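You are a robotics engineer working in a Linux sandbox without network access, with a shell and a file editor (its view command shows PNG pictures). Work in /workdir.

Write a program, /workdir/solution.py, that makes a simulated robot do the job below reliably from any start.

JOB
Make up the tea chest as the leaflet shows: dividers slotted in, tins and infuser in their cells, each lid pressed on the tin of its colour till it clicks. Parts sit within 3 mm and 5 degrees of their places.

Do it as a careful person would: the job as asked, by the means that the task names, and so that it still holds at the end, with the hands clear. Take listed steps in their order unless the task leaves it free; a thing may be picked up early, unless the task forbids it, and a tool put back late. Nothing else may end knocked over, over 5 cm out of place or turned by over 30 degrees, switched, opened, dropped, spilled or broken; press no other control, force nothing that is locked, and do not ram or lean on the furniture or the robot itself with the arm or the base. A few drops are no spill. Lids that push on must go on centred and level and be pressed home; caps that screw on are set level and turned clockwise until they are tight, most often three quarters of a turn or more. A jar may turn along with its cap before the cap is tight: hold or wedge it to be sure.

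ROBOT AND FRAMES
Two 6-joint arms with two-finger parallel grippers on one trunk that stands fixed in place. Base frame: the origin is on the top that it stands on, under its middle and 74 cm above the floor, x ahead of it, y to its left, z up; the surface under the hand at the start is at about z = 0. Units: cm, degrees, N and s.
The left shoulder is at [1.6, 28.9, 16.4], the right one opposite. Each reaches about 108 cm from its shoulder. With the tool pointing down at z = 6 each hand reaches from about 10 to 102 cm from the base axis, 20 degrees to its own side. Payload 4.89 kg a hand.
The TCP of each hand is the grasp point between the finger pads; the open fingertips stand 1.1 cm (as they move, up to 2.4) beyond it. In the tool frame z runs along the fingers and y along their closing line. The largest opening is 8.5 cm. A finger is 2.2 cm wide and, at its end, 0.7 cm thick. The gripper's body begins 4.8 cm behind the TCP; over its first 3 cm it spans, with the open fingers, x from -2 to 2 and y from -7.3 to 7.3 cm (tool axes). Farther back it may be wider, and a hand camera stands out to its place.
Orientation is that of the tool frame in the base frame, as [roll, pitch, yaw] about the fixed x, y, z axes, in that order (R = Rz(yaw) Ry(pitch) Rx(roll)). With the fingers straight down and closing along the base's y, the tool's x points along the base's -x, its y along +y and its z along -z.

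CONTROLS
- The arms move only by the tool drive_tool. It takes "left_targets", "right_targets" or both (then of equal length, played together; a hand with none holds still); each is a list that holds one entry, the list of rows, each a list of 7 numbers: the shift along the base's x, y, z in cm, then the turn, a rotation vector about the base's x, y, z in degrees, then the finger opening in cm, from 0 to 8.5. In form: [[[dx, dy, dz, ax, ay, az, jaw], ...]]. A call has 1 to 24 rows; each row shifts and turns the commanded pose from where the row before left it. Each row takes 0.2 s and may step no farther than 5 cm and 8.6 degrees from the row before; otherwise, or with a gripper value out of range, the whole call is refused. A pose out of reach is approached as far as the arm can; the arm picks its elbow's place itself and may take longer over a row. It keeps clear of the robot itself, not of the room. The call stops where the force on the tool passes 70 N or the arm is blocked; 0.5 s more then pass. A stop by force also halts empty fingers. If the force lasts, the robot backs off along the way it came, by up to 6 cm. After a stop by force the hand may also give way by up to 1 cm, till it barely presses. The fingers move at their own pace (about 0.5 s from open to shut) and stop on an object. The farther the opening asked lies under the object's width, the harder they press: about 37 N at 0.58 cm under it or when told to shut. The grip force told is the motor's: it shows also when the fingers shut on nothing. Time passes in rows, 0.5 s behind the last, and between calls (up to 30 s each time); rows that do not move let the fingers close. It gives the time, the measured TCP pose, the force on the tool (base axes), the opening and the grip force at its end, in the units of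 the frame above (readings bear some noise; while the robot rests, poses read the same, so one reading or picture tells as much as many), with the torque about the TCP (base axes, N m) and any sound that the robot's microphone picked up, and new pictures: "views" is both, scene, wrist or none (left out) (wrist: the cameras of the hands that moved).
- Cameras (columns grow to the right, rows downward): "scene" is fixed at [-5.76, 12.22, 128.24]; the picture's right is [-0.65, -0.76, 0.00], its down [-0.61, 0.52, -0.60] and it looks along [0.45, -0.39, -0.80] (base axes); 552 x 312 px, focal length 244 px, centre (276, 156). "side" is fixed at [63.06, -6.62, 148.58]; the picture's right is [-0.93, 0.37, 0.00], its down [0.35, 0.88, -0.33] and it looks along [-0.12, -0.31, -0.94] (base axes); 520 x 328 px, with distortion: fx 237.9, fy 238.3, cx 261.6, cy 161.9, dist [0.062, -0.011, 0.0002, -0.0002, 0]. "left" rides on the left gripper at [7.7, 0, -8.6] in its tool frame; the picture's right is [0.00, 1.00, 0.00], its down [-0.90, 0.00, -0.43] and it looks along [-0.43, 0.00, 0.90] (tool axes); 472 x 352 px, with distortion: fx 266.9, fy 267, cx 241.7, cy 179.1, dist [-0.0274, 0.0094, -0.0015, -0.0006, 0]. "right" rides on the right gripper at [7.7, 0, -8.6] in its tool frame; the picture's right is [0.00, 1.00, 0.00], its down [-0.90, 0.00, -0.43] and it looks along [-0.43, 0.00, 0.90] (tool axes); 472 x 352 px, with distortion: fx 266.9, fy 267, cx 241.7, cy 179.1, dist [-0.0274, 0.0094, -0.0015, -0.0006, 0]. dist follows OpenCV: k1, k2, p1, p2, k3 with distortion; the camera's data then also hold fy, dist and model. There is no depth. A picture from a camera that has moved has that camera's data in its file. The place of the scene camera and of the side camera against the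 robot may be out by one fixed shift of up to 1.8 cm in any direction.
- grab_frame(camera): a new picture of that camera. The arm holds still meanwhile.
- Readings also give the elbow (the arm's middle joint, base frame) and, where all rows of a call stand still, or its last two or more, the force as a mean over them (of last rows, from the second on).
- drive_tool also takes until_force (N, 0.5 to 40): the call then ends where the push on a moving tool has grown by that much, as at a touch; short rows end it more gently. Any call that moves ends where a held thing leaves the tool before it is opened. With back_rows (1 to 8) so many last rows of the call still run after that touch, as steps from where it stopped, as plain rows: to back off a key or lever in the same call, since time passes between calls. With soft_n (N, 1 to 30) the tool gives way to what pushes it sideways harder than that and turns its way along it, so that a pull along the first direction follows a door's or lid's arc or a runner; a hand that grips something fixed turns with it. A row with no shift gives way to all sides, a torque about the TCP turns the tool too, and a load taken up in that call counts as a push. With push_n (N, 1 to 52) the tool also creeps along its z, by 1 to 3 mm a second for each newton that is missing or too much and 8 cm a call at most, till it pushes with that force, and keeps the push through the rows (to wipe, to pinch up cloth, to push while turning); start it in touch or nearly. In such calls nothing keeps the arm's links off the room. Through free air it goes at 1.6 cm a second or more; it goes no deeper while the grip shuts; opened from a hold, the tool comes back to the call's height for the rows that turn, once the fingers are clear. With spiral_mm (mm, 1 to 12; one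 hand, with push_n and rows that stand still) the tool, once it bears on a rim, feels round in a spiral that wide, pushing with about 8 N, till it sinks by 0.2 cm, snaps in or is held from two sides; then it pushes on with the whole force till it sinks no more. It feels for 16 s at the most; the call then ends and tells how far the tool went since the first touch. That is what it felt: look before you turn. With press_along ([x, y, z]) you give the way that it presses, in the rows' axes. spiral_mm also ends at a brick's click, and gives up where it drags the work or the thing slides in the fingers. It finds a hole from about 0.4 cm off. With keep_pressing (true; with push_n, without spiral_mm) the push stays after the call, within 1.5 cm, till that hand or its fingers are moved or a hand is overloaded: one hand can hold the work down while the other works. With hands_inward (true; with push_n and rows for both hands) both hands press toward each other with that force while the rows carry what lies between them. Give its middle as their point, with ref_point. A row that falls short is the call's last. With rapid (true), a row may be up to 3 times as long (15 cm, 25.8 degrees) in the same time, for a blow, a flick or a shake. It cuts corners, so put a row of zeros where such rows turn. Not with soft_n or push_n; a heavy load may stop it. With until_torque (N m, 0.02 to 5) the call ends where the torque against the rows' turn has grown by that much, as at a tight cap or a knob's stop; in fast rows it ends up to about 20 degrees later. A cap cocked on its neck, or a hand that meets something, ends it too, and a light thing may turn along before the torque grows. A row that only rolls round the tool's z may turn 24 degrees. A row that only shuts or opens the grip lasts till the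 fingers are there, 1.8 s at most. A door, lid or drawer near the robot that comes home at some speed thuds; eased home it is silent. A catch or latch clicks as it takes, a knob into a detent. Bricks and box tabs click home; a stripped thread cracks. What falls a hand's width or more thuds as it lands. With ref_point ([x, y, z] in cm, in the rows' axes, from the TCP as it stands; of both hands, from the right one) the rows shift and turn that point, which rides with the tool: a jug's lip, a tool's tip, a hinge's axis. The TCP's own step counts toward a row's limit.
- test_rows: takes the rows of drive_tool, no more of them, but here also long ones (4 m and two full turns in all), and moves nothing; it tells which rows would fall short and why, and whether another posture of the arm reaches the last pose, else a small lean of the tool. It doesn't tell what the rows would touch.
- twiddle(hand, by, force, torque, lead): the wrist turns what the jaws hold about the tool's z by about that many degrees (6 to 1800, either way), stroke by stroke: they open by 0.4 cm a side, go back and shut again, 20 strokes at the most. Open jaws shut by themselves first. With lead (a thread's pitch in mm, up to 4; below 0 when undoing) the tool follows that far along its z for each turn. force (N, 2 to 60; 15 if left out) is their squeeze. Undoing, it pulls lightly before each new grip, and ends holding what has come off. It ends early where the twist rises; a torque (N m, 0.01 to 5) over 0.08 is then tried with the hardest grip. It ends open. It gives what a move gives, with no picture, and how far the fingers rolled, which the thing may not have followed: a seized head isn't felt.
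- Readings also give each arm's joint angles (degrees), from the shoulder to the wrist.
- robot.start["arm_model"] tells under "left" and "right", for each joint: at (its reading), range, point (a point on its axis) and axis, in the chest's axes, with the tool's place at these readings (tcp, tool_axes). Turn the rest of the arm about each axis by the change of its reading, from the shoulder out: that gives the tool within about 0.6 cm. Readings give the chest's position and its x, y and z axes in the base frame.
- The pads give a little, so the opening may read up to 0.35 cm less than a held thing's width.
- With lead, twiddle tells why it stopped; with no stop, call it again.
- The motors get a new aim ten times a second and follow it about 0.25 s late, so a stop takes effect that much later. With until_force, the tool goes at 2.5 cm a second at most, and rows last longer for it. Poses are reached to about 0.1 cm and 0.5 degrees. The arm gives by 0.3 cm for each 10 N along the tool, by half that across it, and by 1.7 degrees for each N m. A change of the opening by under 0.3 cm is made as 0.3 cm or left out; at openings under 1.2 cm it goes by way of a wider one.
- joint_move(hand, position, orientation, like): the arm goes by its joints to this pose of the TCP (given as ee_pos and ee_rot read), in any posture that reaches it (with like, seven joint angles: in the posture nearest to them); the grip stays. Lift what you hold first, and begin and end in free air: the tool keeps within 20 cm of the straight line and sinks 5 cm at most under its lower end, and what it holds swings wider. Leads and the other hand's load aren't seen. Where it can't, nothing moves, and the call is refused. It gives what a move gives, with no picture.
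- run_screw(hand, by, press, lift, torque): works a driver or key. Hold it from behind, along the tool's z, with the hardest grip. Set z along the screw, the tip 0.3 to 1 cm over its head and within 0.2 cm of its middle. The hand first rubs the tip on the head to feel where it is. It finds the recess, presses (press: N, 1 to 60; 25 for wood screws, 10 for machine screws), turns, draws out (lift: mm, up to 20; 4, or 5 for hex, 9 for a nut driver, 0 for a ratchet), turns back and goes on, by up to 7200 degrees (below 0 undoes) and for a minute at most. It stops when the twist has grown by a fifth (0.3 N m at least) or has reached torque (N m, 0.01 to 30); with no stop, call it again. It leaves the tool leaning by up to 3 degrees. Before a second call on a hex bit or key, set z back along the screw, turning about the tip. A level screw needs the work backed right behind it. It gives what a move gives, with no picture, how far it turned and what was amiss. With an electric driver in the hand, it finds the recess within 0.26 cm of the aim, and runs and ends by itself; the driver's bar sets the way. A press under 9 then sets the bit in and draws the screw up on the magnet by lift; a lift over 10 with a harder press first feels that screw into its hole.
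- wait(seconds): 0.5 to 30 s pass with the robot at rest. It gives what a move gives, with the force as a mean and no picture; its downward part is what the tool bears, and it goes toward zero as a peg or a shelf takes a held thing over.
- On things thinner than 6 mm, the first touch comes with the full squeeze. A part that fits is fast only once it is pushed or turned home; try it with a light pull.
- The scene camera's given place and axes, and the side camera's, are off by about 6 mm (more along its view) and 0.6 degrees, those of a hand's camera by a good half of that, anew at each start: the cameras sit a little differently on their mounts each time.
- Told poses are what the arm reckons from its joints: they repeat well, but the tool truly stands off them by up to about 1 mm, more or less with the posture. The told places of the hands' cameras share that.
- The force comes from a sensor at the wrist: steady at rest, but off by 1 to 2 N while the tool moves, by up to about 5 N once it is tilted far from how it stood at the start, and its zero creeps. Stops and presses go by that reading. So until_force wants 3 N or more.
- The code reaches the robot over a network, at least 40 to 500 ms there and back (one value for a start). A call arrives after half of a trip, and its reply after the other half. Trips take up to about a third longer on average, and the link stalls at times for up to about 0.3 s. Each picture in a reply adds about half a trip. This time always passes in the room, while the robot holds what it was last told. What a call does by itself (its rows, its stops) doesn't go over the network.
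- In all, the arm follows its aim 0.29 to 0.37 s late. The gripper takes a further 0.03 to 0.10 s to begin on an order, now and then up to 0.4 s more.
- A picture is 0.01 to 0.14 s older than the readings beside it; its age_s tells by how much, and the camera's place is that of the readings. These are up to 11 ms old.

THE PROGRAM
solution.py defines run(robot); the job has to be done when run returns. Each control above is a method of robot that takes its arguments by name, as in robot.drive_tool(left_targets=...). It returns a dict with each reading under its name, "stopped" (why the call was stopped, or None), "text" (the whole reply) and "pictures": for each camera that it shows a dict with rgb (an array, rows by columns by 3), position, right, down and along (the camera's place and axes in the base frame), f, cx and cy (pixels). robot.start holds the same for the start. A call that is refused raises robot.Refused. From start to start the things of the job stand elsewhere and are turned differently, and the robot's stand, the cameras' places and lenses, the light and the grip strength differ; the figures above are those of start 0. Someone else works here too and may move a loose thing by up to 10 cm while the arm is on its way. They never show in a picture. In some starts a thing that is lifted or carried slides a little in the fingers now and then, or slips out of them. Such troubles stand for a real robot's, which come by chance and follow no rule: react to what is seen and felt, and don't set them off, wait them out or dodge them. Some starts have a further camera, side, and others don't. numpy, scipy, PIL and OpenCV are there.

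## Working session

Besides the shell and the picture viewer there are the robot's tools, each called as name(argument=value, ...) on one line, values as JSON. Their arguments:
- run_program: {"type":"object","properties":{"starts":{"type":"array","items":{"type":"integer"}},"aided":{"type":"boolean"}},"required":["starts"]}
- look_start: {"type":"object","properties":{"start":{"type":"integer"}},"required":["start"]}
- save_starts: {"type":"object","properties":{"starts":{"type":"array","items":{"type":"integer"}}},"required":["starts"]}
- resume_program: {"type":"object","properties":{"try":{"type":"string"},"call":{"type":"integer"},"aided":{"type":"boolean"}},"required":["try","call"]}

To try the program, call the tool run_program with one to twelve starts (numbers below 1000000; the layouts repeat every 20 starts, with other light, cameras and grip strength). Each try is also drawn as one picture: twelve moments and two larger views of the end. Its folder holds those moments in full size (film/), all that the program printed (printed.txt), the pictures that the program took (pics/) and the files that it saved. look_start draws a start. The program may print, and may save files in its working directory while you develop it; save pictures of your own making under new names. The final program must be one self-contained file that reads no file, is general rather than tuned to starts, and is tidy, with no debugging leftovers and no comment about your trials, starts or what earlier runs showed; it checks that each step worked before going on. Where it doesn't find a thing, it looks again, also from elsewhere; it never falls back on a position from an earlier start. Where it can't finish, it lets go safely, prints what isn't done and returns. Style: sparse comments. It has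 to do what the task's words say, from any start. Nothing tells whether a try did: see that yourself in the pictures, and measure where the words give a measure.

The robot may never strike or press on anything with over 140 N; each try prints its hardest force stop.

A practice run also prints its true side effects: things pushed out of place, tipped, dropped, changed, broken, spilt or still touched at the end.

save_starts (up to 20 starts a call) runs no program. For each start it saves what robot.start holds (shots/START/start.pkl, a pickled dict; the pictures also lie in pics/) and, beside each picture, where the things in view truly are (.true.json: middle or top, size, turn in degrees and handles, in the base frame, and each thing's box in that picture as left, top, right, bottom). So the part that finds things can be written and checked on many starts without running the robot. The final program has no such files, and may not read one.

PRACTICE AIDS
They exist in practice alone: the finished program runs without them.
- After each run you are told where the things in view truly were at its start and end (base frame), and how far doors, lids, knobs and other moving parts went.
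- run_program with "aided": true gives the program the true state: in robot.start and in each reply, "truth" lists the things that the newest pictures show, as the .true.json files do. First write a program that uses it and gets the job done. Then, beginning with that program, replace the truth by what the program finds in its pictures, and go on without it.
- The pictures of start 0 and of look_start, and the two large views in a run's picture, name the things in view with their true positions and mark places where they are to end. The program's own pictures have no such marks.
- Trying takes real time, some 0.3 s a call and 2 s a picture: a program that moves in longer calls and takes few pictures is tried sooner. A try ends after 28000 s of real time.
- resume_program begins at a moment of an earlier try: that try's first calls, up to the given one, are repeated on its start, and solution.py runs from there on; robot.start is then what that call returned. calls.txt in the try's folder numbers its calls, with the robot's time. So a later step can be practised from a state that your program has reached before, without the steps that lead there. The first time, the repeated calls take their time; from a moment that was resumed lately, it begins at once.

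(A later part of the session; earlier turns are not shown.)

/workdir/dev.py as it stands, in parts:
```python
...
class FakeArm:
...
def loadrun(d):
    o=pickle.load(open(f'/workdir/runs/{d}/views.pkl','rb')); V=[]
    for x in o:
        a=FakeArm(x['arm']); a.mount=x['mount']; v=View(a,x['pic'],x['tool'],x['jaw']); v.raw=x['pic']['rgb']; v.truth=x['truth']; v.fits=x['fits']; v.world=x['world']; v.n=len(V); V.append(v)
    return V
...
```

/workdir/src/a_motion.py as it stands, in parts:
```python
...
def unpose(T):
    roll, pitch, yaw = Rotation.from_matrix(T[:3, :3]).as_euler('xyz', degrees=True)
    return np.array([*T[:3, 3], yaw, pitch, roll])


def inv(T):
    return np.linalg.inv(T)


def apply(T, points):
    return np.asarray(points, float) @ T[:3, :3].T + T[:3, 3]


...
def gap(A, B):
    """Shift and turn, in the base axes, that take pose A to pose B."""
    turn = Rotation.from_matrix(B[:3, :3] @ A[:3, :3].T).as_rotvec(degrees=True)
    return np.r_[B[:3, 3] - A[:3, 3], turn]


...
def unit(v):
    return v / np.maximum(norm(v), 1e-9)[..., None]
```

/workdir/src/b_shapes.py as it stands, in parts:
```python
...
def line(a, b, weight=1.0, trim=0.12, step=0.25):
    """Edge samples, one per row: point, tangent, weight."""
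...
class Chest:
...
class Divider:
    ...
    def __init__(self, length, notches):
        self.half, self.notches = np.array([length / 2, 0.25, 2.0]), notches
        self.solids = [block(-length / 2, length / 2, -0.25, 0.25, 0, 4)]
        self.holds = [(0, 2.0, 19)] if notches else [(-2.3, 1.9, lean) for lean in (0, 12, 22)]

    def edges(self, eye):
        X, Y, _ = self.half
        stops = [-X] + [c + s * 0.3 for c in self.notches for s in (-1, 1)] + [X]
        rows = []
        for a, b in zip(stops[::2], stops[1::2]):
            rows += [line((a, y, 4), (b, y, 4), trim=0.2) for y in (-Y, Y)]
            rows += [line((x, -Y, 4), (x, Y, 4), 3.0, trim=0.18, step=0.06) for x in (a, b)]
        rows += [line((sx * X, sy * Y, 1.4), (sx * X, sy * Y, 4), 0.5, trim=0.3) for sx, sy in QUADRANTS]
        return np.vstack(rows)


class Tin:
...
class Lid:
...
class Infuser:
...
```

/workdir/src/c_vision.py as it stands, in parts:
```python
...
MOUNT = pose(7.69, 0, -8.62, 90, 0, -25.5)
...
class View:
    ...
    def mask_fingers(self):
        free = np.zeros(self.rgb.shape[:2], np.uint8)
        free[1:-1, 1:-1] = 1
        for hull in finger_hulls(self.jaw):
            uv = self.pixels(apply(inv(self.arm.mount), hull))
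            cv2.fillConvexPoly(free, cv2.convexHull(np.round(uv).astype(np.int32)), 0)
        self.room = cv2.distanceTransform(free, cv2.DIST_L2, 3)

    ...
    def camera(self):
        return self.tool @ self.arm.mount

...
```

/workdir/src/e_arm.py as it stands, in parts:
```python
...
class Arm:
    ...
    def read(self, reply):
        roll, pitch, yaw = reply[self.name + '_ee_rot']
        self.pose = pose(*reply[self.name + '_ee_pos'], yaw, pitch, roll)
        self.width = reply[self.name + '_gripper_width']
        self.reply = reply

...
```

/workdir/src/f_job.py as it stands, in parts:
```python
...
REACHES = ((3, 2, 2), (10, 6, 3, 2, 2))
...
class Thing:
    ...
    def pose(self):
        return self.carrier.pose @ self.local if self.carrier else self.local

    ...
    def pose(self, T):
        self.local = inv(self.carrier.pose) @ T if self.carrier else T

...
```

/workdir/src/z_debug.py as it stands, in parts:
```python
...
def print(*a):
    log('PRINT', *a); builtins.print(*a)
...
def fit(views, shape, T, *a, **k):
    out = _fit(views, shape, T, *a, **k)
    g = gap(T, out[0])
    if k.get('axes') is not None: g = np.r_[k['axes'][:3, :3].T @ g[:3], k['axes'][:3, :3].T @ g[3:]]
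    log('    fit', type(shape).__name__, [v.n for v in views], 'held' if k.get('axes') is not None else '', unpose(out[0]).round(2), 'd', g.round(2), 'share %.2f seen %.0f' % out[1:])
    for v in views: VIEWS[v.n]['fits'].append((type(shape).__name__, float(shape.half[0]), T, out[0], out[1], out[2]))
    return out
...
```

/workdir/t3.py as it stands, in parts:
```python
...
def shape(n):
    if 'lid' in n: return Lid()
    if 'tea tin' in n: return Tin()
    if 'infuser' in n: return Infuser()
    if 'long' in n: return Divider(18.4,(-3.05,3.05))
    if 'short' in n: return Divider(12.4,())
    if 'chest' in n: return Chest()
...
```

View /workdir/v/a.png

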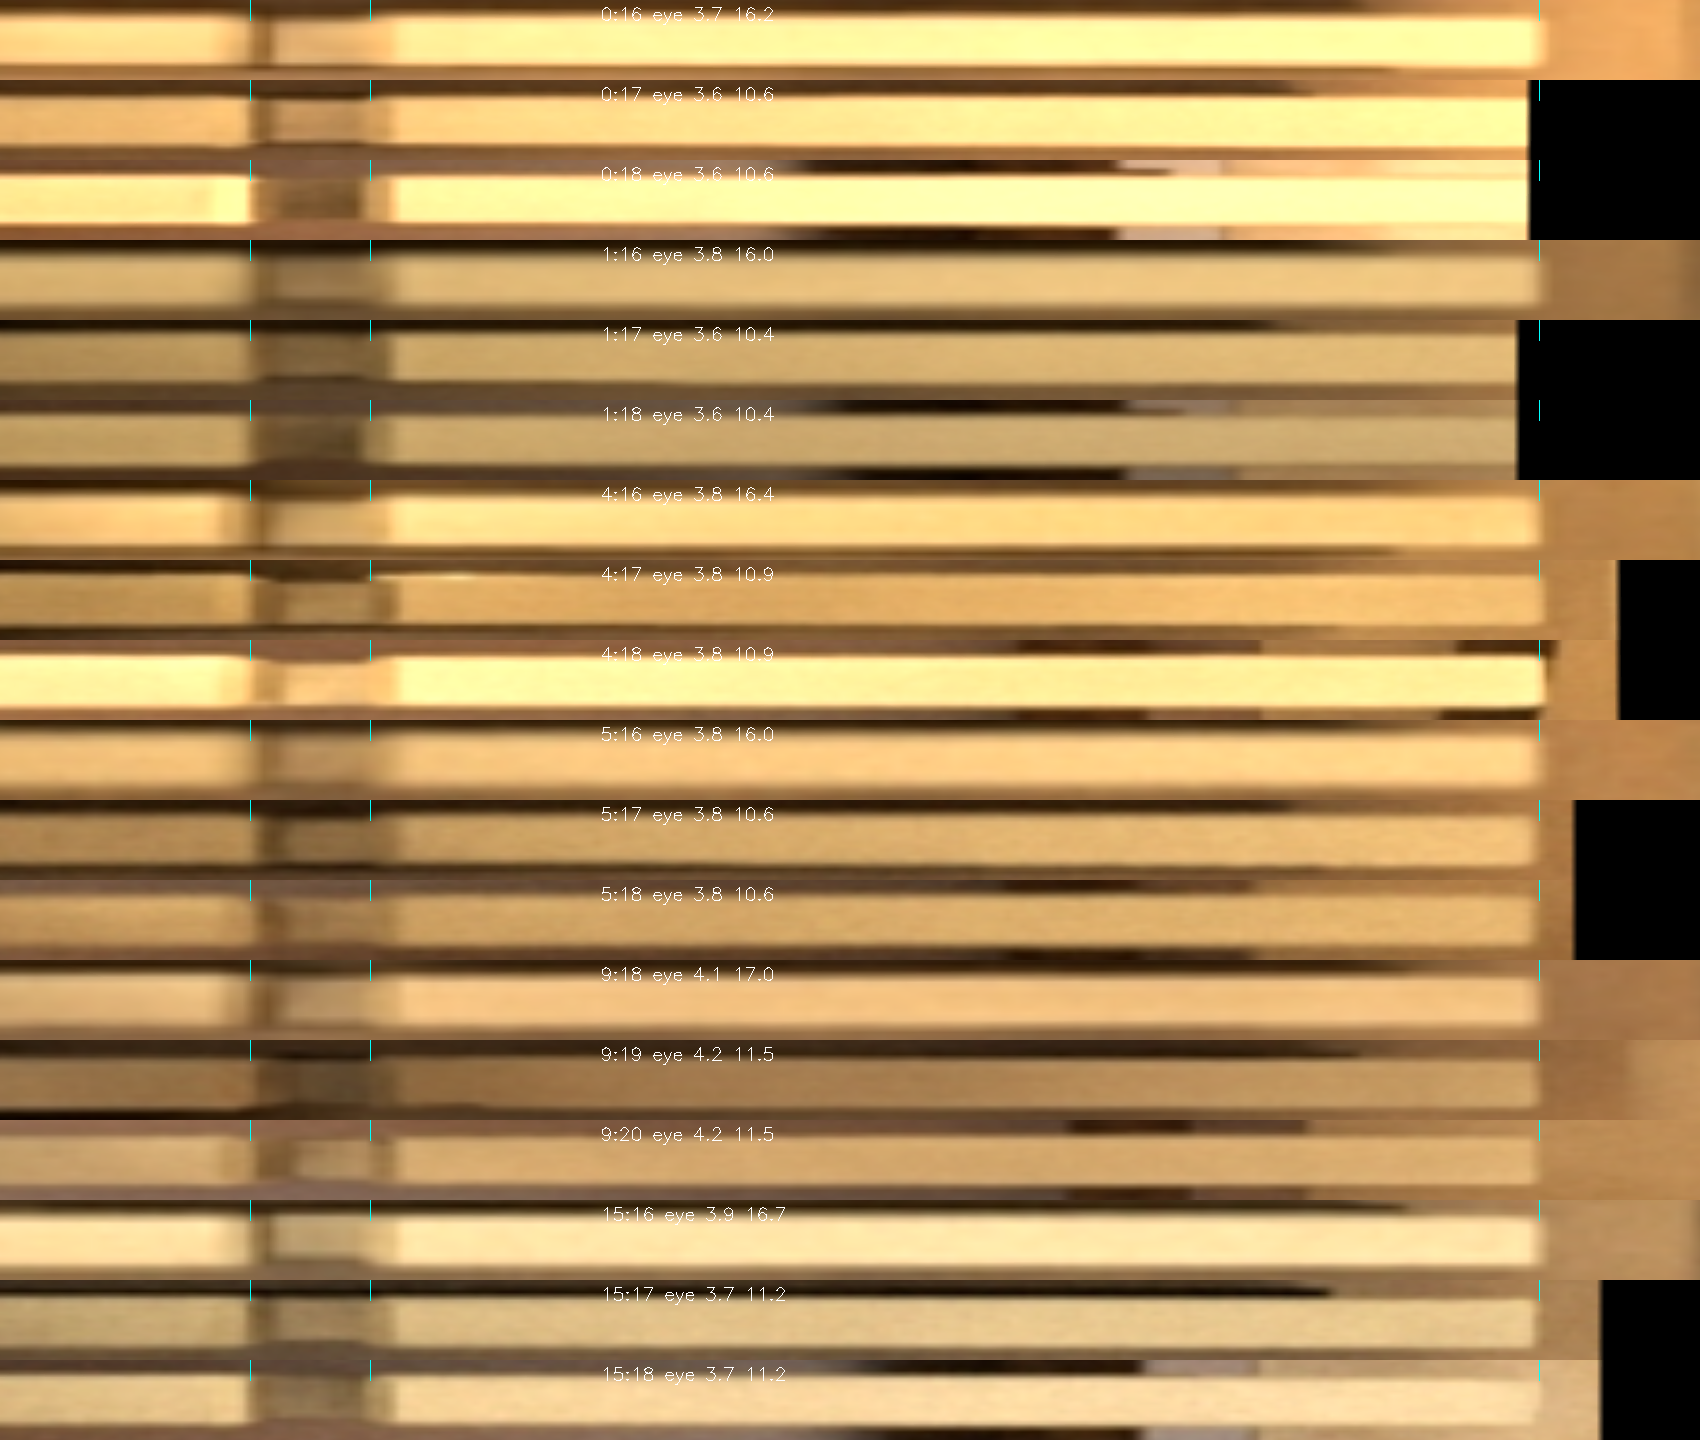

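```bash
cd /workdir && cat > t9.py <<'E'
from dev import *
def f3(v,shape,T):
    play=(0.5,0.03,0.7,0,8,0)
    tries=[fit([v],shape,T@pose(z=dz),play,(),r,v.tool) for dz in (0,-.5) for r in REACHES]
    U,sh,seen=max(tries,key=lambda r:r[1])
    c=(0,0,shape.half[2]); ax=v.tool[:3,:3]
    g=gap(T,U); g[:3]=apply(U,c)-apply(T,c)
    h=unit(ax[:,0]*[1,1,0])
    return np.array([g[:3]@h, g[2], g[3:]@ax[:,1]]),sh,tries[0][1]
for s in (0,1,4,9,15):
    V=loadrun(f'014_start{s}'); last=None
    for v in V:
        held=[(n,p) for n,p,c in v.world if c in('left','right')]
        if not held or 'divider' in held[0][0]: last=None; continue
        n,T=held[0]; shape={'tin':Tin,'lid':Lid,'infuser':Infuser}[n.split()[-1]]()
        if last is None: T=v.fits[0][3]
        r=f3(v,shape,T)
        if last is not None: print(s,v.n,n,'pick',last[0].round(2),'%.2f'%last[1],'hover',r[0].round(2),'%.2f'%r[1],'diff',(r[0]-last[0]).round(2))
        last=r
E
python t9.py
```

```text
0 32 red tin pick [-0.11 -0.02 -0.8 ] 0.77 hover [-0.02  0.    0.09] 0.70 diff [0.09 0.02 0.89]
0 40 blue tin pick [-0.07 -0.03 -0.33] 0.72 hover [-0.    0.03 -0.06] 0.69 diff [0.07 0.06 0.27]
0 44 green tin pick [-0.08 -0.01 -0.02] 0.76 hover [-0.03  0.05  0.09] 0.75 diff [0.05 0.06 0.12]
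0 48 red lid pick [-0.03 -0.1   2.38] 0.80 hover [-0.02 -0.08  2.1 ] 0.86 diff [ 0.    0.02 -0.28]
0 52 blue lid pick [-0.03 -0.09  2.53] 0.84 hover [-0.03 -0.12  2.17] 0.91 diff [-0.01 -0.03 -0.36]
0 56 green lid pick [-0.04 -0.02  1.96] 0.83 hover [-0.07 -0.07  1.39] 0.93 diff [-0.04 -0.05 -0.57]
0 60 yellow tin pick [0.04 0.05 0.19] 0.69 hover [ 0.1   0.12 -0.56] 0.67 diff [ 0.06  0.07 -0.75]
0 64 purple tin pick [-0.13 -0.06 -0.56] 0.67 hover [-0.07 -0.01 -0.44] 0.64 diff [0.06 0.05 0.12]
0 68 yellow lid pick [-0.05 -0.12  1.38] 0.90 hover [-0.04 -0.14  0.85] 0.86 diff [ 0.   -0.02 -0.53]
0 72 purple lid pick [-0.05 -0.12  2.75] 0.86 hover [-0.03 -0.09  2.41] 0.91 diff [ 0.02  0.04 -0.34]
0 76 infuser pick [0.04 0.07 0.18] 0.73 hover [ 0.11 -0.07 -4.35] 0.82 diff [ 0.07 -0.14 -4.52]
1 30 red tin pick [-0.01  0.02  0.3 ] 0.69 hover [-0.02  0.01  0.34] 0.70 diff [-0.01 -0.01  0.04]
1 34 blue tin pick [-0.15 -0.04 -0.85] 0.73 hover [-0.05  0.02 -0.14] 0.74 diff [0.1  0.06 0.71]
1 38 green tin pick [-0.12 -0.04 -0.46] 0.69 hover [-0.03  0.01  0.27] 0.74 diff [0.09 0.05 0.73]
1 42 red lid pick [0.03 0.01 2.03] 0.60 hover [ 0.   -0.08  2.03] 0.84 diff [-0.03 -0.09  0.01]
1 46 blue lid pick [ 0.06  0.03 -6.58] 0.84 hover [-0.05 -0.09  2.88] 0.85 diff [-0.1  -0.12  9.46]
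1 50 green lid pick [-0.   -0.09  2.13] 0.81 hover [-0.06 -0.    2.27] 0.88 diff [-0.05  0.08  0.13]
1 54 yellow tin pick [0.03 0.06 0.18] 0.66 hover [0.05 0.09 0.22] 0.64 diff [0.03 0.03 0.04]
1 58 purple tin pick [0.01 0.04 0.27] 0.68 hover [0.03 0.06 0.26] 0.65 diff [ 0.03  0.02 -0.01]
1 62 yellow lid pick [ 0.02 -0.03  2.29] 0.71 hover [ 0.15  0.12 -6.81] 0.89 diff [ 0.13  0.15 -9.1 ]
1 66 purple lid pick [-0.02 -0.09  2.19] 0.78 hover [-0.02 -0.1   1.86] 0.85 diff [ 0.   -0.02 -0.33]
1 70 infuser pick [ 0.05 -0.14 -4.52] 0.72 hover [-0.01  0.01 -0.33] 0.83 diff [-0.06  0.15  4.19]
4 34 red tin pick [-0.02  0.04  0.06] 0.78 hover [-0.13 -0.02 -1.1 ] 0.75 diff [-0.11 -0.06 -1.16]
4 38 blue tin pick [-0.17 -0.1  -0.71] 0.80 hover [-0.14 -0.05 -1.35] 0.74 diff [ 0.03  0.05 -0.64]
4 42 green tin pick [-0.06 -0.06 -0.09] 0.74 hover [-0.1  -0.09 -0.79] 0.71 diff [-0.05 -0.02 -0.7 ]
4 46 red lid pick [-0.03 -0.08  2.49] 0.89 hover [-0.13 -0.55 -3.53] 0.84 diff [-0.1  -0.48 -6.03]
4 50 blue lid pick [-0.03 -0.05  2.21] 0.92 hover [-0.05 -0.08  1.81] 0.94 diff [-0.02 -0.04 -0.41]
9 32 red tin pick [-0.17 -0.06 -0.67] 0.84 hover [-0.05  0.01  0.13] 0.72 diff [0.12 0.07 0.8 ]
9 36 blue tin pick [-0.13 -0.08 -0.31] 0.78 hover [-0.09 -0.01 -0.67] 0.75 diff [ 0.04  0.06 -0.36]
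9 40 green tin pick [-0.08 -0.05 -1.09] 0.78 hover [-0.11 -0.08 -0.92] 0.76 diff [-0.02 -0.04  0.17]
9 44 red lid pick [-0.   -0.14  2.25] 0.88 hover [ 0.01 -0.14  2.44] 0.90 diff [0.02 0.   0.19]
15 30 red tin pick [-0.02  0.03 -0.  ] 0.68 hover [-0.11  0.01 -0.95] 0.79 diff [-0.08 -0.02 -0.95]
15 34 blue tin pick [-0.14 -0.07 -0.84] 0.80 hover [-0.09  0.01 -0.95] 0.76 diff [ 0.05  0.09 -0.11]
15 38 green tin pick [-0.05 -0.08 -0.18] 0.72 hover [ 0.03 -0.    0.27] 0.77 diff [0.09 0.07 0.45]
15 42 red lid pick [-0.01 -0.12  2.24] 0.79 hover [ 0.01 -0.07  2.25] 0.86 diff [0.02 0.05 0.01]
15 46 blue lid pick [ 0.   -0.1   2.38] 0.87 hover [ 0.01 -0.09  2.2 ] 0.90 diff [ 0.01  0.01 -0.18]
```

```bash
cd /workdir && grep -B6 -A4 "PRINT.*left the tool" runs/0*/log.txt | grep -v "fit \|APPAR\|test" | cut -c1-210 | sed 's/runs.//;s/.log.txt//' | head -50; for s in 0 1 4 9 15; do grep -B1 "^PICK" runs/014_start$s/log.txt | grep fit | awk '{$1="";print}' | cut -c1-150| sed 's/\[ *[0-9.]* *-*[0-9.]* *[0-9.]* *-*[0-9.]* *-*0. *-*0. *\] d//' ; done | sort | awk '{print $1,$3,$4,$5,$6,$(NF-4),$(NF-2),$NF}' | tr '\n' ';' | cut -c1-2600
```

```text
014_start0-  #164 t401 l 4 [0.  0.  1.6] {'until_force': 12} -> [32.07 21.32 10.11  4.5  -0.   -0.2 ] w 5.32 g 36.7 F [-0.2, 0.4, -0.8] M [-0.04, 0.0, 0.0]  
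014_start0-PUT blue tin
014_start0-  #166 t403 l 23 [  4.34 -26.39   6.56]  -> [32.01 21.3  16.69  4.5  -0.1  -0.1 ] w 4.52 g 0.1 F [-0.2, 0.4, -0.9] M [-0.06, -0.02, -0.01] stopped in row 5 (left hand): the held thing le
014_start0:PRINT blue tin: stopped in row 5 (left hand): the held thing left the tool; the commanded pose is now the measured one
014_start0-RECOVER blue tin
014_start0-  #167 t405 l 3 [0. 0. 0.]  -> [32.02 21.3  16.69  4.5  -0.1  -0.1 ] w 4.52 g 0.1 F [-0.2, 0.3, -0.9] M [-0.04, -0.03, -0.01]  
014_start0-  #168 t406 l 3 [0. 0. 0.]  -> [32.02 21.3  16.68  4.5  -0.1  -0.1 ] w 6.32 g 0.1 F [-0.5, 0.7, -0.9] M [-0.08, -0.06, -0.01]  
014_start0-  #169 t409 l 7 [0. 0. 7.]  -> [32.01 21.29 23.71  4.5  -0.1  -0.1 ] w 6.32 g 0.1 F [-0.2, 0.1, -0.4] M [-0.01, 0.0, -0.02]  
--
014_start4-  #127 t275 l 4 [0.  0.  1.6] {'until_force': 12} -> [24.23 25.36 10.18 -5.8   0.2  -0.2 ] w 5.32 g 32.7 F [0.0, 0.2, -1.1] M [-0.02, 0.02, 0.0]  
014_start4-PUT red tin
014_start4-  #129 t276 l 24 [  9.9  -18.88   7.16]  -> [24.28 25.29 17.82 -6.2   0.1  -0.2 ] w 4.51 g 0.0 F [-0.3, 0.3, 0.1] M [-0.04, -0.03, -0.02] stopped in row 7 (left hand): the held thing lef
014_start4:PRINT red tin: stopped in row 7 (left hand): the held thing left the tool; the commanded pose is now the measured one
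014_start4-RECOVER red tin
014_start4-  #130 t278 l 3 [0. 0. 0.]  -> [24.29 25.29 17.82 -6.3   0.1  -0.2 ] w 4.51 g 0.1 F [-0.3, 0.4, 0.0] M [-0.05, -0.03, -0.01]  
014_start4-  #131 t279 l 3 [0. 0. 0.]  -> [24.29 25.29 17.82 -6.3   0.1  -0.2 ] w 6.32 g 0.1 F [-0.3, 0.3, 0.0] M [-0.03, -0.03, -0.01]  
014_start4-  #132 t281 l 7 [0. 0. 7.]  -> [24.26 25.29 24.84 -6.3   0.1  -0.2 ] w 6.32 g 0.1 F [0.2, 0.4, -0.3] M [-0.06, 0.05, 0.0]  
Divider [ 0. -0.06 0. -0.04] 0.95 160;Divider [ 0.08 -0.01 -0.16 0.12] 0.98 159;Divider [ 0.08 0.01 -0.07 -0.01] 0.96 160;Divider [-0. -0. -0.13 0. 0.08] 0.98 160;Divider [ 0.01 0.03 -0.11 0.06] 0.96 159;Divider [ 0.01 0.03 -0.05 0.14] 0.94 102;Divider [-0. 0.01 0.18 0. -0.07] 0.97 72;Divider [-0.01 0. 0.04 0. 0.15] 0.98 77;Divider [ 0.01 0. 0.09 ] 0.98 77;Divider [-0. 0.01 0.12 0. -0.09] 0.97 77;Divider [ 0.01 -0. 0.12 0.22] 0.97 77;Divider [ 0.05 -0.09 0.26 -0.11] 0.94 102;Divider [-0.01 0.07 0.14 0. -0.08] 0.98 70;Divider [ 0. -0.01 0.14 0.01] 0.98 70;Divider [0.03 0. 0.06 0. 0.09] 0.98 77;Lid [ 0.08 0.1 -0.35 ] 0.87 61;Lid [ 0.1 0.04 -0.35 ] 0.75 61;Lid [ 0.04 -0.01 -0.44 ] 0.80 60;Lid [ 0.17 0.18 -0.26 ] 0.93 61;Lid [ 0.12 0.08 -0.35 ] 0.90 61;Lid [ 0.14 0.07 -0.37 ] 0.83 61;Lid [ 0.14 0.06 -0.34 ] 0.87 61;Lid [ 0.15 0.05 -0.32 ] 0.82 61;Lid [ 0.02 -0.03 -0.53 ] 0.87 60;Lid [ 0.05 0.03 -0.34 ] 0.83 61;Lid [ 0.09 0.07 -0.47 ] 0.89 60;Lid [ 0.13 0.03 -0.35 ] 0.91 61;Tin 31] [23.64 26.73 -0. -4.01] 0.47 239;Tin [ 0.03 -0.08 -0.01 0.14] 0.91 111;Tin [0.03 0.02 0.04 0. 0.04] 0.88 111;Tin [ 0.02 -0.03 0.02 0.62] 0.86 111;Tin [-0.02 -0.05 0.05 0. 0.51] 0.89 111;Tin [ 0.02 -0.03 0. 0.09] 0.86 110;Tin [-0.02 -0.06 0.03 0. -0.17] 0.90 109;Tin [-0.03 -0.04 -0.02 0. 0.05] 0.90 110;Tin 37] [-0.07 -0.14 0. 3.11] 0.34 230;Tin [ 0. -0.07 0.05 0.24] 0.85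 111;Tin [ 0.03 -0. -0.03 0.14] 0.89 111;Tin [ 0.06 -0.04 -0.04 0.03] 0.91 110;Tin [ 0.09 -0.11 0.08 0.21] 0.84 110;Tin [ 0.03 -0.06 -0.01 -0.56] 0.88 110;Tin [-0.03 0.45 0.7 0. 0.01] 0.75 111;Tin [-0.01 0.01 0.01 0. 0.07] 0.89 111;Tin [-0.03 0.06 0.05 0. 0.33] 0.90 110;Tin [-0.03 0.01 0.13 0. -0.22] 0.77 111;Tin [-0.02 0.06 0.04 0. 0.05] 0.90 111;Tin [0. 0.09 0.09 0. ] 0.79 110;Tin [-0.02 -0.01 0.04 0. -0.29] 0.91 110;
```

```bash
cd /workdir && cp solution.py /tmp/keep.py && tail -3 runs/014_start9/calls.txt | cut -c1-200 && cat > solution.py <<'E'
def run(robot):
    for f in (20, 24, 28, 32, 36, 40):
        r = robot.drive_tool(right_targets=[[[0, 0, -0.08, 0, 0, 0, 3.3]] * 24], until_force=f)
        print(f, r['right_ee_pos'], r['right_wrist_force'], r.get('heard'), r['stopped'][:20] if r['stopped'] else None)
        if r.get('heard'): break
    print(r['text'])
    for i in range(2):
        r = robot.drive_tool(right_targets=[[[0, 0, 0.4, 0, 0, 0, 3.3]] * 3+[[0, 0, 0, 0, 0, 0, 3.3]] * 6], views='wrist')
        print(r['right_ee_pos'], r['right_wrist_force'])
E
```

```text
218 443.0 s drive_tool
219 444.9 s drive_tool
220 450.0 s drive_tool
```

resume_program(try="014_start9", call=220)

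```text
start 9: the program ran to its end; ended at 477 s after 8 calls; force stops 0; side effects: tin lid red is still touched; picture: runs/015_start9/film.png
truly, at the start (base frame, cm): wooden tea chest middle [38.3, 1.0, 2.4], turned 110.0 degrees; long divider middle [43.2, -28.8, 2.8], turned -92.0 degrees; short divider middle [32.2, -28.5, 2.8], turned -92.0 degrees; short divider middle [37.7, -28.6, 2.8], turned -92.0 degrees; red tea tin middle [24.6, 22.3, 5.8], turned -78.0 degrees; blue tea tin middle [31.3, 34.0, 5.8], turned -78.0 degrees; green tea tin middle [42.2, 26.2, 5.8], turned -78.0 degrees; yellow tea tin middle [33.4, 24.2, 5.8], turned -78.0 degrees; purple tea tin middle [22.5, 32.1, 5.8], turned -78.0 degrees; tea infuser middle [40.1, 35.9, 5.5], turned -78.0 degrees; red tin lid middle [26.8, -35.8, 2.8], turned -92.0 degrees; blue tin lid middle [21.2, -24.3, 2.8], turned -92.0 degrees; green tin lid middle [27.3, -20.8, 2.8], turned -92.0 degrees; yellow tin lid middle [20.9, -31.9, 2.8], turned -92.0 degrees; purple tin lid middle [27.0, -28.3, 2.8], turned -92.0 degrees; tea chest leaflet middle [63.5, -10.2, 13.3], turned -80.0 degrees
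truly, at the end (base frame, cm): wooden tea chest middle [38.3, 1.0, 2.4], turned 110.0 degrees; long divider middle [38.3, 1.0, 2.8], turned -70.0 degrees; short divider middle [37.3, 3.9, 2.8], turned -160.0 degrees; short divider middle [39.4, -1.9, 2.8], turned -160.0 degrees; red tea tin middle [37.5, -6.0, 4.6], turned -160.0 degrees; blue tea tin middle [35.4, -0.1, 4.6], turned -159.0 degrees; green tea tin middle [33.3, 5.7, 4.6], turned -159.0 degrees; yellow tea tin middle [33.4, 24.2, 5.8], turned -78.0 degrees; purple tea tin middle [22.5, 32.1, 5.8], turned -78.0 degrees; tea infuser middle [40.1, 35.9, 5.5], turned -78.0 degrees; red tin lid middle [37.5, -5.9, 10.6], turned -40.0 degrees; blue tin lid middle [21.2, -24.3, 2.8], turned -92.0 degrees; green tin lid middle [27.3, -20.8, 2.8], turned -92.0 degrees; yellow tin lid middle [20.9, -31.9, 2.8], turned -92.0 degrees; purple tin lid middle [27.0, -28.3, 2.8], turned -92.0 degrees; tea chest leaflet middle [63.5, -10.2, 13.3], turned -80.0 degrees
20 [37.88, -5.62, 9.8] [-0.1, -0.2, 2.0] None stopped in row 12 (r
24 [37.88, -5.61, 9.8] [-0.3, -0.1, 2.6] None stopped in row 14 (r
28 [37.88, -5.61, 9.8] [0.2, -0.3, 3.9] None stopped in row 15 (r
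32 [37.89, -5.62, 9.79] [0.0, 0.0, 4.6] None stopped in row 16 (r
36 [37.88, -5.61, 9.79] [-0.4, -0.2, 5.7] None stopped in row 18 (r
40 [37.88, -5.62, 9.8] [-0.9, 0.3, 7.8] None stopped in row 20 (r
clock: 472.4
left_ee_pos: [36.0, 49.93, 26.05]
left_ee_rot: [180.0, 0.0, 179.9]
left_wrist_force: [0.5, -0.4, -0.4]
left_moment: [0.08, 0.05, 0.0]
left_gripper_width: 8.32
left_grasp_force: 0.1
left_joint angles: [-40.4, -29.7, 0.0, 124.2, 94.5, 90.0, -40.5]
left_elbow: [-9.6, 27.79, 53.29]
right_ee_pos: [37.88, -5.62, 9.8]
right_ee_rot: [180.0, -9.8, -144.0]
right_wrist_force: [-0.9, 0.3, 7.8]
right_moment: [-0.04, -0.07, 0.02]
right_gripper_width: 4.07
right_grasp_force: 28.4
right_joint angles: [33.0, 12.0, 0.0, 113.3, 115.5, 90.5, -3.0]
right_elbow: [12.99, -36.59, 58.0]
right joints allow a turn about the tool's z of: [170.0, -170.0]
chest position: [0.0, 0.0, 16.39]
chest axes: [[1.0, 0.0, 0.0001], [0.0, 1.0, 0.0], [-0.0001, 0.0, 1.0]]
stopped in row 20 (right hand): the force on the tool changed by as much as was asked; the commanded pose now lies on the row's line, as far along as the tool got
[37.77, -5.67, 10.89] [0.1, 0.1, -0.9]
[37.8, -5.66, 12.13] [-0.6, 0.2, -0.6]
```

```bash
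cd /workdir && cat > solution.py <<'E'
def run(robot):
    def go(rows, **k):
        r = robot.drive_tool(right_targets=[rows], **k)
        t = [(t['centre'], t['tilt'], t['foot_top_z']) for t in r.get('truth') or [] if t['name'].startswith('red')]
        print(k, r['right_ee_pos'], r['right_gripper_width'], r['right_wrist_force'], r.get('heard'), (r['stopped'] or '')[:18], t)
        return r
    go([[0]*6+[3.3]]*2, views='wrist')
    go([[0]*6+[4.5]]*3, views='wrist')
    go([[0,0,0.8,0,0,0,4.5]]*3, views='wrist')
    go([[0]*6+[1.5]]*4)
    for f in (8, 14, 20, 26, 32, 38):
        r = go([[0, 0, -0.1, 0, 0, 0, 1.5]] * 24, until_force=f, views='wrist')
        if r.get('heard'): break
    go([[0,0,1.5,0,0,0,1.5]]*3, views='wrist')
E
```

```text
(no output)
```

resume_program(try="014_start9", call=220, aided=true)

```text
start 9: the program ran to its end; ended at 465 s after 8 calls; force stops 0; side effects: none; picture: runs/016_start9/film.png
truly, at the start (base frame, cm): wooden tea chest middle [38.3, 1.0, 2.4], turned 110.0 degrees; long divider middle [43.2, -28.8, 2.8], turned -92.0 degrees; short divider middle [32.2, -28.5, 2.8], turned -92.0 degrees; short divider middle [37.7, -28.6, 2.8], turned -92.0 degrees; red tea tin middle [24.6, 22.3, 5.8], turned -78.0 degrees; blue tea tin middle [31.3, 34.0, 5.8], turned -78.0 degrees; green tea tin middle [42.2, 26.2, 5.8], turned -78.0 degrees; yellow tea tin middle [33.4, 24.2, 5.8], turned -78.0 degrees; purple tea tin middle [22.5, 32.1, 5.8], turned -78.0 degrees; tea infuser middle [40.1, 35.9, 5.5], turned -78.0 degrees; red tin lid middle [26.8, -35.8, 2.8], turned -92.0 degrees; blue tin lid middle [21.2, -24.3, 2.8], turned -92.0 degrees; green tin lid middle [27.3, -20.8, 2.8],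 turned -92.0 degrees; yellow tin lid middle [20.9, -31.9, 2.8], turned -92.0 degrees; purple tin lid middle [27.0, -28.3, 2.8], turned -92.0 degrees; tea chest leaflet middle [63.5, -10.2, 13.3], turned -80.0 degrees
truly, at the end (base frame, cm): wooden tea chest middle [38.3, 1.0, 2.4], turned 110.0 degrees; long divider middle [38.3, 1.0, 2.8], turned -70.0 degrees; short divider middle [37.3, 3.9, 2.8], turned -160.0 degrees; short divider middle [39.4, -1.9, 2.8], turned -160.0 degrees; red tea tin middle [37.6, -5.9, 4.6], turned -159.0 degrees; blue tea tin middle [35.4, -0.1, 4.6], turned -159.0 degrees; green tea tin middle [33.3, 5.7, 4.6], turned -159.0 degrees; yellow tea tin middle [33.4, 24.2, 5.8], turned -78.0 degrees; purple tea tin middle [22.5, 32.1, 5.8], turned -78.0 degrees; tea infuser middle [40.1, 35.9, 5.5], turned -78.0 degrees; red tin lid middle [37.6, -5.9, 8.2], turned -40.0 degrees; blue tin lid middle [21.2, -24.3, 2.8], turned -92.0 degrees; green tin lid middle [27.3, -20.8, 2.8], turned -92.0 degrees; yellow tin lid middle [20.9, -31.9, 2.8], turned -92.0 degrees; purple tin lid middle [27.0, -28.3, 2.8], turned -92.0 degrees; tea chest leaflet middle [63.5, -10.2, 13.3], turned -80.0 degrees
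{'views': 'wrist'} [37.87, -5.67, 9.81] 4.07 [-0.1, 0.6, 1.0] None  [([37.6, -5.9, 4.6], 0, [0.8, 8.3]), ([37.6, -5.9, 8.3], 0, [7.5, 9.1])]
{'views': 'wrist'} [37.79, -5.62, 9.8] 4.52 [0.0, 0.0, -0.3] None  [([37.6, -5.9, 4.6], 0, [0.8, 8.3]), ([37.5, -5.9, 8.3], 0, [7.5, 9.0])]
{'views': 'wrist'} [37.84, -5.71, 12.15] 4.52 [-0.3, 0.0, -1.0] None  [([37.6, -5.9, 4.6], 0, [0.8, 8.3]), ([37.5, -5.9, 8.3], 0, [7.5, 9.0])]
{} [37.84, -5.71, 12.14] 1.53 [-0.1, 0.0, -1.3] None  [([37.6, -5.9, 4.6], 0, [0.8, 8.3]), ([37.5, -5.9, 8.3], 0, [7.5, 9.0])]
{'until_force': 8, 'views': 'wrist'} [37.87, -5.62, 11.52] 1.53 [0.1, -0.1, 1.4] None stopped in row 11  [([37.6, -5.9, 4.6], 0, [0.8, 8.3]), ([37.6, -5.9, 8.3], 0, [7.5, 9.0])]
{'until_force': 14, 'views': 'wrist'} [37.88, -5.6, 11.5] 1.53 [-0.6, 0.1, 2.6] None stopped in row 8 ( [([37.6, -5.9, 4.6], 0, [0.8, 8.3]), ([37.6, -5.9, 8.3], 0, [7.5, 9.1])]
{'until_force': 20, 'views': 'wrist'} [37.88, -5.57, 11.39] 1.53 [0.8, 0.4, 1.2] snap stopped in row 11  [([37.6, -5.9, 4.6], 0, [0.8, 8.3]), ([37.6, -5.9, 8.2], 0, [7.4, 8.9])]
{'views': 'wrist'} [37.83, -5.7, 15.89] 1.53 [0.0, 0.3, -0.6] None  [([37.6, -5.9, 4.6], 0, [0.8, 8.3]), ([37.6, -5.9, 8.2], 0, [7.4, 8.9])]
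```

```bash
cd /workdir && cp /tmp/keep.py solution.py && cat > t10.py <<'E'
from dev import *
for s in (0,1,4,5,9,15):
    V=loadrun(f'014_start{s}')
    for name in ('left','right'):
        arm=FakeArm(name)
        far=[v for v in V[:6] if v.arm.name==name]; near=[v for v in V[6:16] if v.arm.name==name]
        T0=[p for n,p,c in near[0].world if n=='chest'][0]
        out=[]
        for vs in (far+near,near):
            arm.mount=MOUNT.copy()
            for v in vs: v.arm=arm; v.mask_fingers()
            T=fit(vs,Chest(),T0,reaches=(12,8,5,3,2,2),calibrate=True)[0]
            for v in vs: v.mask_fingers()
            T,sh,_=fit(vs,Chest(),T,reaches=(2,2),calibrate=True)
            out.append((gap(np.eye(4),inv(MOUNT)@arm.mount),unpose(T)[:4]))
        print(s,name,len(near),out[0][0].round(2),(out[1][0]-out[0][0]).round(2),(out[1][1]-out[0][1]).round(2),[round(float(fit([v],Chest(),T,(.02,.02,0,0,0,.1),reaches=(2,))[1]),2) for v in near])
E
python t10.py; for s in 0 1 4 9 15; do grep -E "^PUT|settled" runs/014_start$s/log.txt | awk '/^PUT/{printf " |"; next}{printf " %s",$3}'; echo; done
```

```text
0 left 5 [ 0.1  -0.12  0.21 -0.3  -0.01  0.16] [ 0.01 -0.06 -0.   -0.13 -0.02 -0.31] [-0.    0.    0.    0.32] [0.83, 0.85, 0.82, 0.86, 0.85]
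0 right 5 [ 0.02  0.05  0.37  0.14  0.01 -0.08] [ 0.08 -0.06 -0.   -0.13 -0.18  0.23] [ 0.    0.    0.01 -0.25] [0.87, 0.91, 0.84, 0.9, 0.87]
1 left 5 [ 0.18  0.26  0.45  0.3  -0.41 -0.32] [-0.06 -0.08  0.   -0.18  0.12  0.02] [-0.    0.    0.01 -0.01] [0.86, 0.8, 0.8, 0.85, 0.81]
1 right 5 [ 0.28 -0.02  0.48 -0.04  0.01 -0.11] [ 0.04 -0.03  0.01 -0.08 -0.08  0.23] [ 0.   -0.    0.   -0.25] [0.84, 0.86, 0.82, 0.82, 0.81]
4 left 5 [-0.13  0.34 -0.57 -0.25 -0.04  0.06] [-0.05  0.    0.01  0.    0.11 -0.11] [ 0.    0.   -0.    0.13] [0.86, 0.9, 0.88, 0.9, 0.86]
4 right 5 [ 0.17 -0.19 -0.04  0.08  0.37  0.13] [ 0.01 -0.07  0.   -0.15 -0.01  0.09] [-0.  -0.   0.  -0.1] [0.87, 0.9, 0.9, 0.89, 0.85]
5 left 5 [-0.04 -0.19 -0.65  0.1   0.07 -0.06] [-0.04 -0.08  0.01 -0.18  0.08 -0.19] [-0.   -0.    0.    0.21] [0.78, 0.81, 0.78, 0.82, 0.75]
5 right 5 [-0.05 -0.18  0.23 -0.08  0.29  0.23] [-0.02 -0.02  0.01 -0.03  0.05 -0.05] [ 0.   -0.   -0.    0.05] [0.82, 0.88, 0.82, 0.86, 0.8]
9 left 5 [ 0.02  0.22 -0.3   0.06  0.01  0.04] [-0.05 -0.1   0.   -0.21  0.1   0.15] [-0.   -0.    0.01 -0.13] [0.85, 0.89, 0.8, 0.91, 0.8]
9 right 5 [-0.06 -0.36 -0.69 -0.38 -0.05  0.15] [-0.06 -0.04  0.   -0.09  0.12 -0.02] [-0.   -0.    0.    0.04] [0.87, 0.9, 0.86, 0.88, 0.82]
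15 left 5 [-0.31  0.17 -0.58 -0.17  0.28  0.07] [-0.13 -0.1   0.02 -0.21  0.25  0.04] [-0.01 -0.    0.   -0.01] [0.84, 0.82, 0.84, 0.81, 0.81]
15 right 5 [ 0.2  -0.02 -0.25 -0.33 -0.26 -0.18] [ 0.02 -0.03  0.   -0.06 -0.04  0.14] [ 0.   -0.   -0.   -0.16] [0.86, 0.81, 0.91, 0.81, 0.84]
 | 2 | 4 | 3 | 2 | | 3 | 1 | 2 | 1 | 1 | 1 | 1 | 1 | 1 | 1
 | 6 | 2 | 8 | 1 | 3 | 2 | 1 | 2 | 1 | 1 | 1 | 1 | 2 | 1
 | 1 | 4 | 2 | | 1 | 1 | 1 | 3 | 1
 | 5 | 4 | 3 | 1 | 1 | 1 | 2
 | 2 | 5 | 2 | 3 | 1 | 2 | 2 | 2
```

```bash
cd /workdir && python - <<'E'
import re
p='src/b_shapes.py'; s=open(p).read()
s=s.replace("self.holds = [(0, 2.0, 19)] if notches","self.holds = [(0.9, 2.0, 19)] if notches")
s=s.replace("""        stops = [-X] + [c + s * 0.3 for c in self.notches for s in (-1, 1)] + [X]
        rows = []
        for a, b in zip(stops[::2], stops[1::2]):
            rows += [line((a, y, 4), (b, y, 4), trim=0.2) for y in (-Y, Y)]
            rows += [line((x, -Y, 4), (x, Y, 4), 3.0, trim=0.18, step=0.06) for x in (a, b)]
""","""        stops = [-X] + [c + s * 0.4 for c in self.notches for s in (-1, 1)] + [X]
        rows = [line((a, y, 4), (b, y, 4), trim=0.2) for a, b in zip(stops[::2], stops[1::2]) for y in (-Y, Y)]
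        rows += [line((x, -Y, 4), (x, Y, 4), 3.0, trim=0.18, step=0.06) for x in (-X, X)]
""")
open(p,'w').write(s)
E
cat > t11.py <<'E'
from dev import *
def app(v,shape,T):
    sight = unit(apply(inv(v.tool), apply(T,(0,0,shape.face)) - v.camera[:3, 3] + v.tool[:3, 3]))
    axes = v.tool @ pose(pitch=math.degrees(math.atan2(sight[0], sight[2])))
    tries=[fit([v], shape, T, (0.5, 0.03, 0.5, 0, 0, 0), (), r, axes) for r in REACHES]
    U,sh,_=max(tries,key=lambda r:r[1])
    return (gap(T,U)[:3]@axes[:3,:3])[[0,2]],sh
S={'tin':Tin(),'lid':Lid(),'infuser':Infuser()}
for s in (0,1,4,9,15):
    V=loadrun(f'014_start{s}'); last=None; o=[]; c=[]
    for v in V:
        held=[(n,p) for n,p,c in v.world if c in('left','right')]
        if not held or 'divider' in held[0][0]:
            if last is not None and v.fits and len(v.fits)==2 and V[v.n-2].world!=None and lastn==2:
                T=v.fits[0][2]; oth=[(S.get(n.split()[-1]) or (Chest() if n=='chest' else Divider(18.4 if 'long' in n else 12.4,())),p) for n,p,c in v.world if p is not None and not np.allclose(p,T)]
                U,sh,seen=fit([v],shape,T,(.3,.3,.3,0,0,3),oth,(4,3,2,2)); c.append(f'{type(shape).__name__[0]}{gap(T,U)[[0,1,2,5]].round(2)} {sh:.2f}')
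            last=None; continue
        n,T=held[0]; shape=S[n.split()[-1]]
        if last is None: T=v.fits[0][3]; lastn=0
        r=app(v,shape,T); lastn+=1
        if last is not None: o.append(f'{n.split()[-1][0]}{(r[0]-last[0]).round(2)} {r[1]-last[1]:.2f}')
        last=r
    print(s,'  '.join(o)); print('   check','  '.join(c))
E
python t11.py
```

```text
0 t[ 0.01 -0.09] -0.01  t[ 0.  -0.1] -0.02  t[-0.   -0.07] -0.00  l[-0.01 -0.06] 0.04  l[0.   0.02] 0.07  l[ 0.   -0.01] 0.14  t[-0.   -0.07] -0.04  t[-0.01  0.02] 0.02  l[0.01 0.02] -0.02  l[-0.   -0.02] 0.10  i[-0.01 -0.  ] 0.08
   check T[ 0.02 -0.02  0.03  0.63] 0.86  T[ 0.03 -0.06 -0.01 -0.52] 0.88  T[-0.03  0.06  0.05  0.33] 0.90  L[ 0.12  0.08 -0.34  0.  ] 0.90  L[ 0.14  0.06 -0.34  0.  ] 0.87  L[ 0.15  0.05 -0.32  0.  ] 0.82  T[0.   0.09 0.09 0.2 ] 0.79  T[-0.02 -0.01  0.04 -0.31] 0.91  L[ 0.09  0.07 -0.46  0.  ] 0.91  L[ 0.13  0.03 -0.35  0.  ] 0.90  I[ 0.   -0.01  0.02  0.  ] 0.85
1 t[-0.01  0.03] 0.00  t[-0.   -0.03] 0.05  t[ 0.01 -0.07] 0.07  l[0.01 0.12] 0.25  l[-0.02  0.1 ] -0.04  l[-0.09 -0.06] 0.03  t[-0.   -0.04] -0.03  t[ 0.01 -0.04] -0.03  l[ 0.01 -0.06] 0.14  l[0.01 0.04] 0.08  i[-0. -0.] 0.10
   check T[0.03 0.02 0.04 0.05] 0.88  T[-0.02 -0.06  0.03 -0.16] 0.90  T[ 0.09 -0.11  0.08  0.2 ] 0.84  L[ 0.1   0.04 -0.34  0.  ] 0.75  L[ 0.04 -0.01 -0.44  0.  ] 0.80  L[ 0.14  0.07 -0.37  0.  ] 0.83  T[-0.03  0.01  0.13 -0.22] 0.77  T[-0.02  0.06  0.04  0.05] 0.90  L[ 0.02 -0.03 -0.53  0.  ] 0.87  L[ 0.05  0.03 -0.34  0.  ] 0.83  I[-0.07  0.05  0.02  0.  ] 0.82
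4 t[-0.   -0.07] -0.05  t[ 0.01 -0.15] -0.08  t[ 0.01 -0.14] -0.04  l[0.1  0.34] -0.09  l[0.   0.02] 0.07
   check T[-0.03 -0.04 -0.02  0.08] 0.90  T[ 0.06 -0.04 -0.04  0.01] 0.91  T[-0.01  0.01  0.01  0.06] 0.89  L[ 0.17  0.18 -0.26  0.  ] 0.91
9 t[ 0.02 -0.11] -0.07  t[ 0.01 -0.11] -0.04  t[ 0.   -0.04] -0.02  l[ 0.01 -0.04] -0.02
   check T[-0.02 -0.05  0.06  0.52] 0.89  T[ 0.   -0.07  0.05  0.23] 0.85  T[-0.    0.05  0.06  0.04] 0.83
15 t[-0.01  0.05] 0.08  t[-0.   -0.03] -0.05  t[ 0.01 -0.08] 0.03  l[ 0.02 -0.2 ] 0.04  l[ 0.02 -0.05] 0.07
   check T[ 0.03 -0.08 -0.01  0.15] 0.91  T[ 0.02 -0.03  0.    0.13] 0.85  T[ 0.02 -0.   -0.03  0.15] 0.89  L[ 0.08  0.1  -0.35  0.  ] 0.87
```

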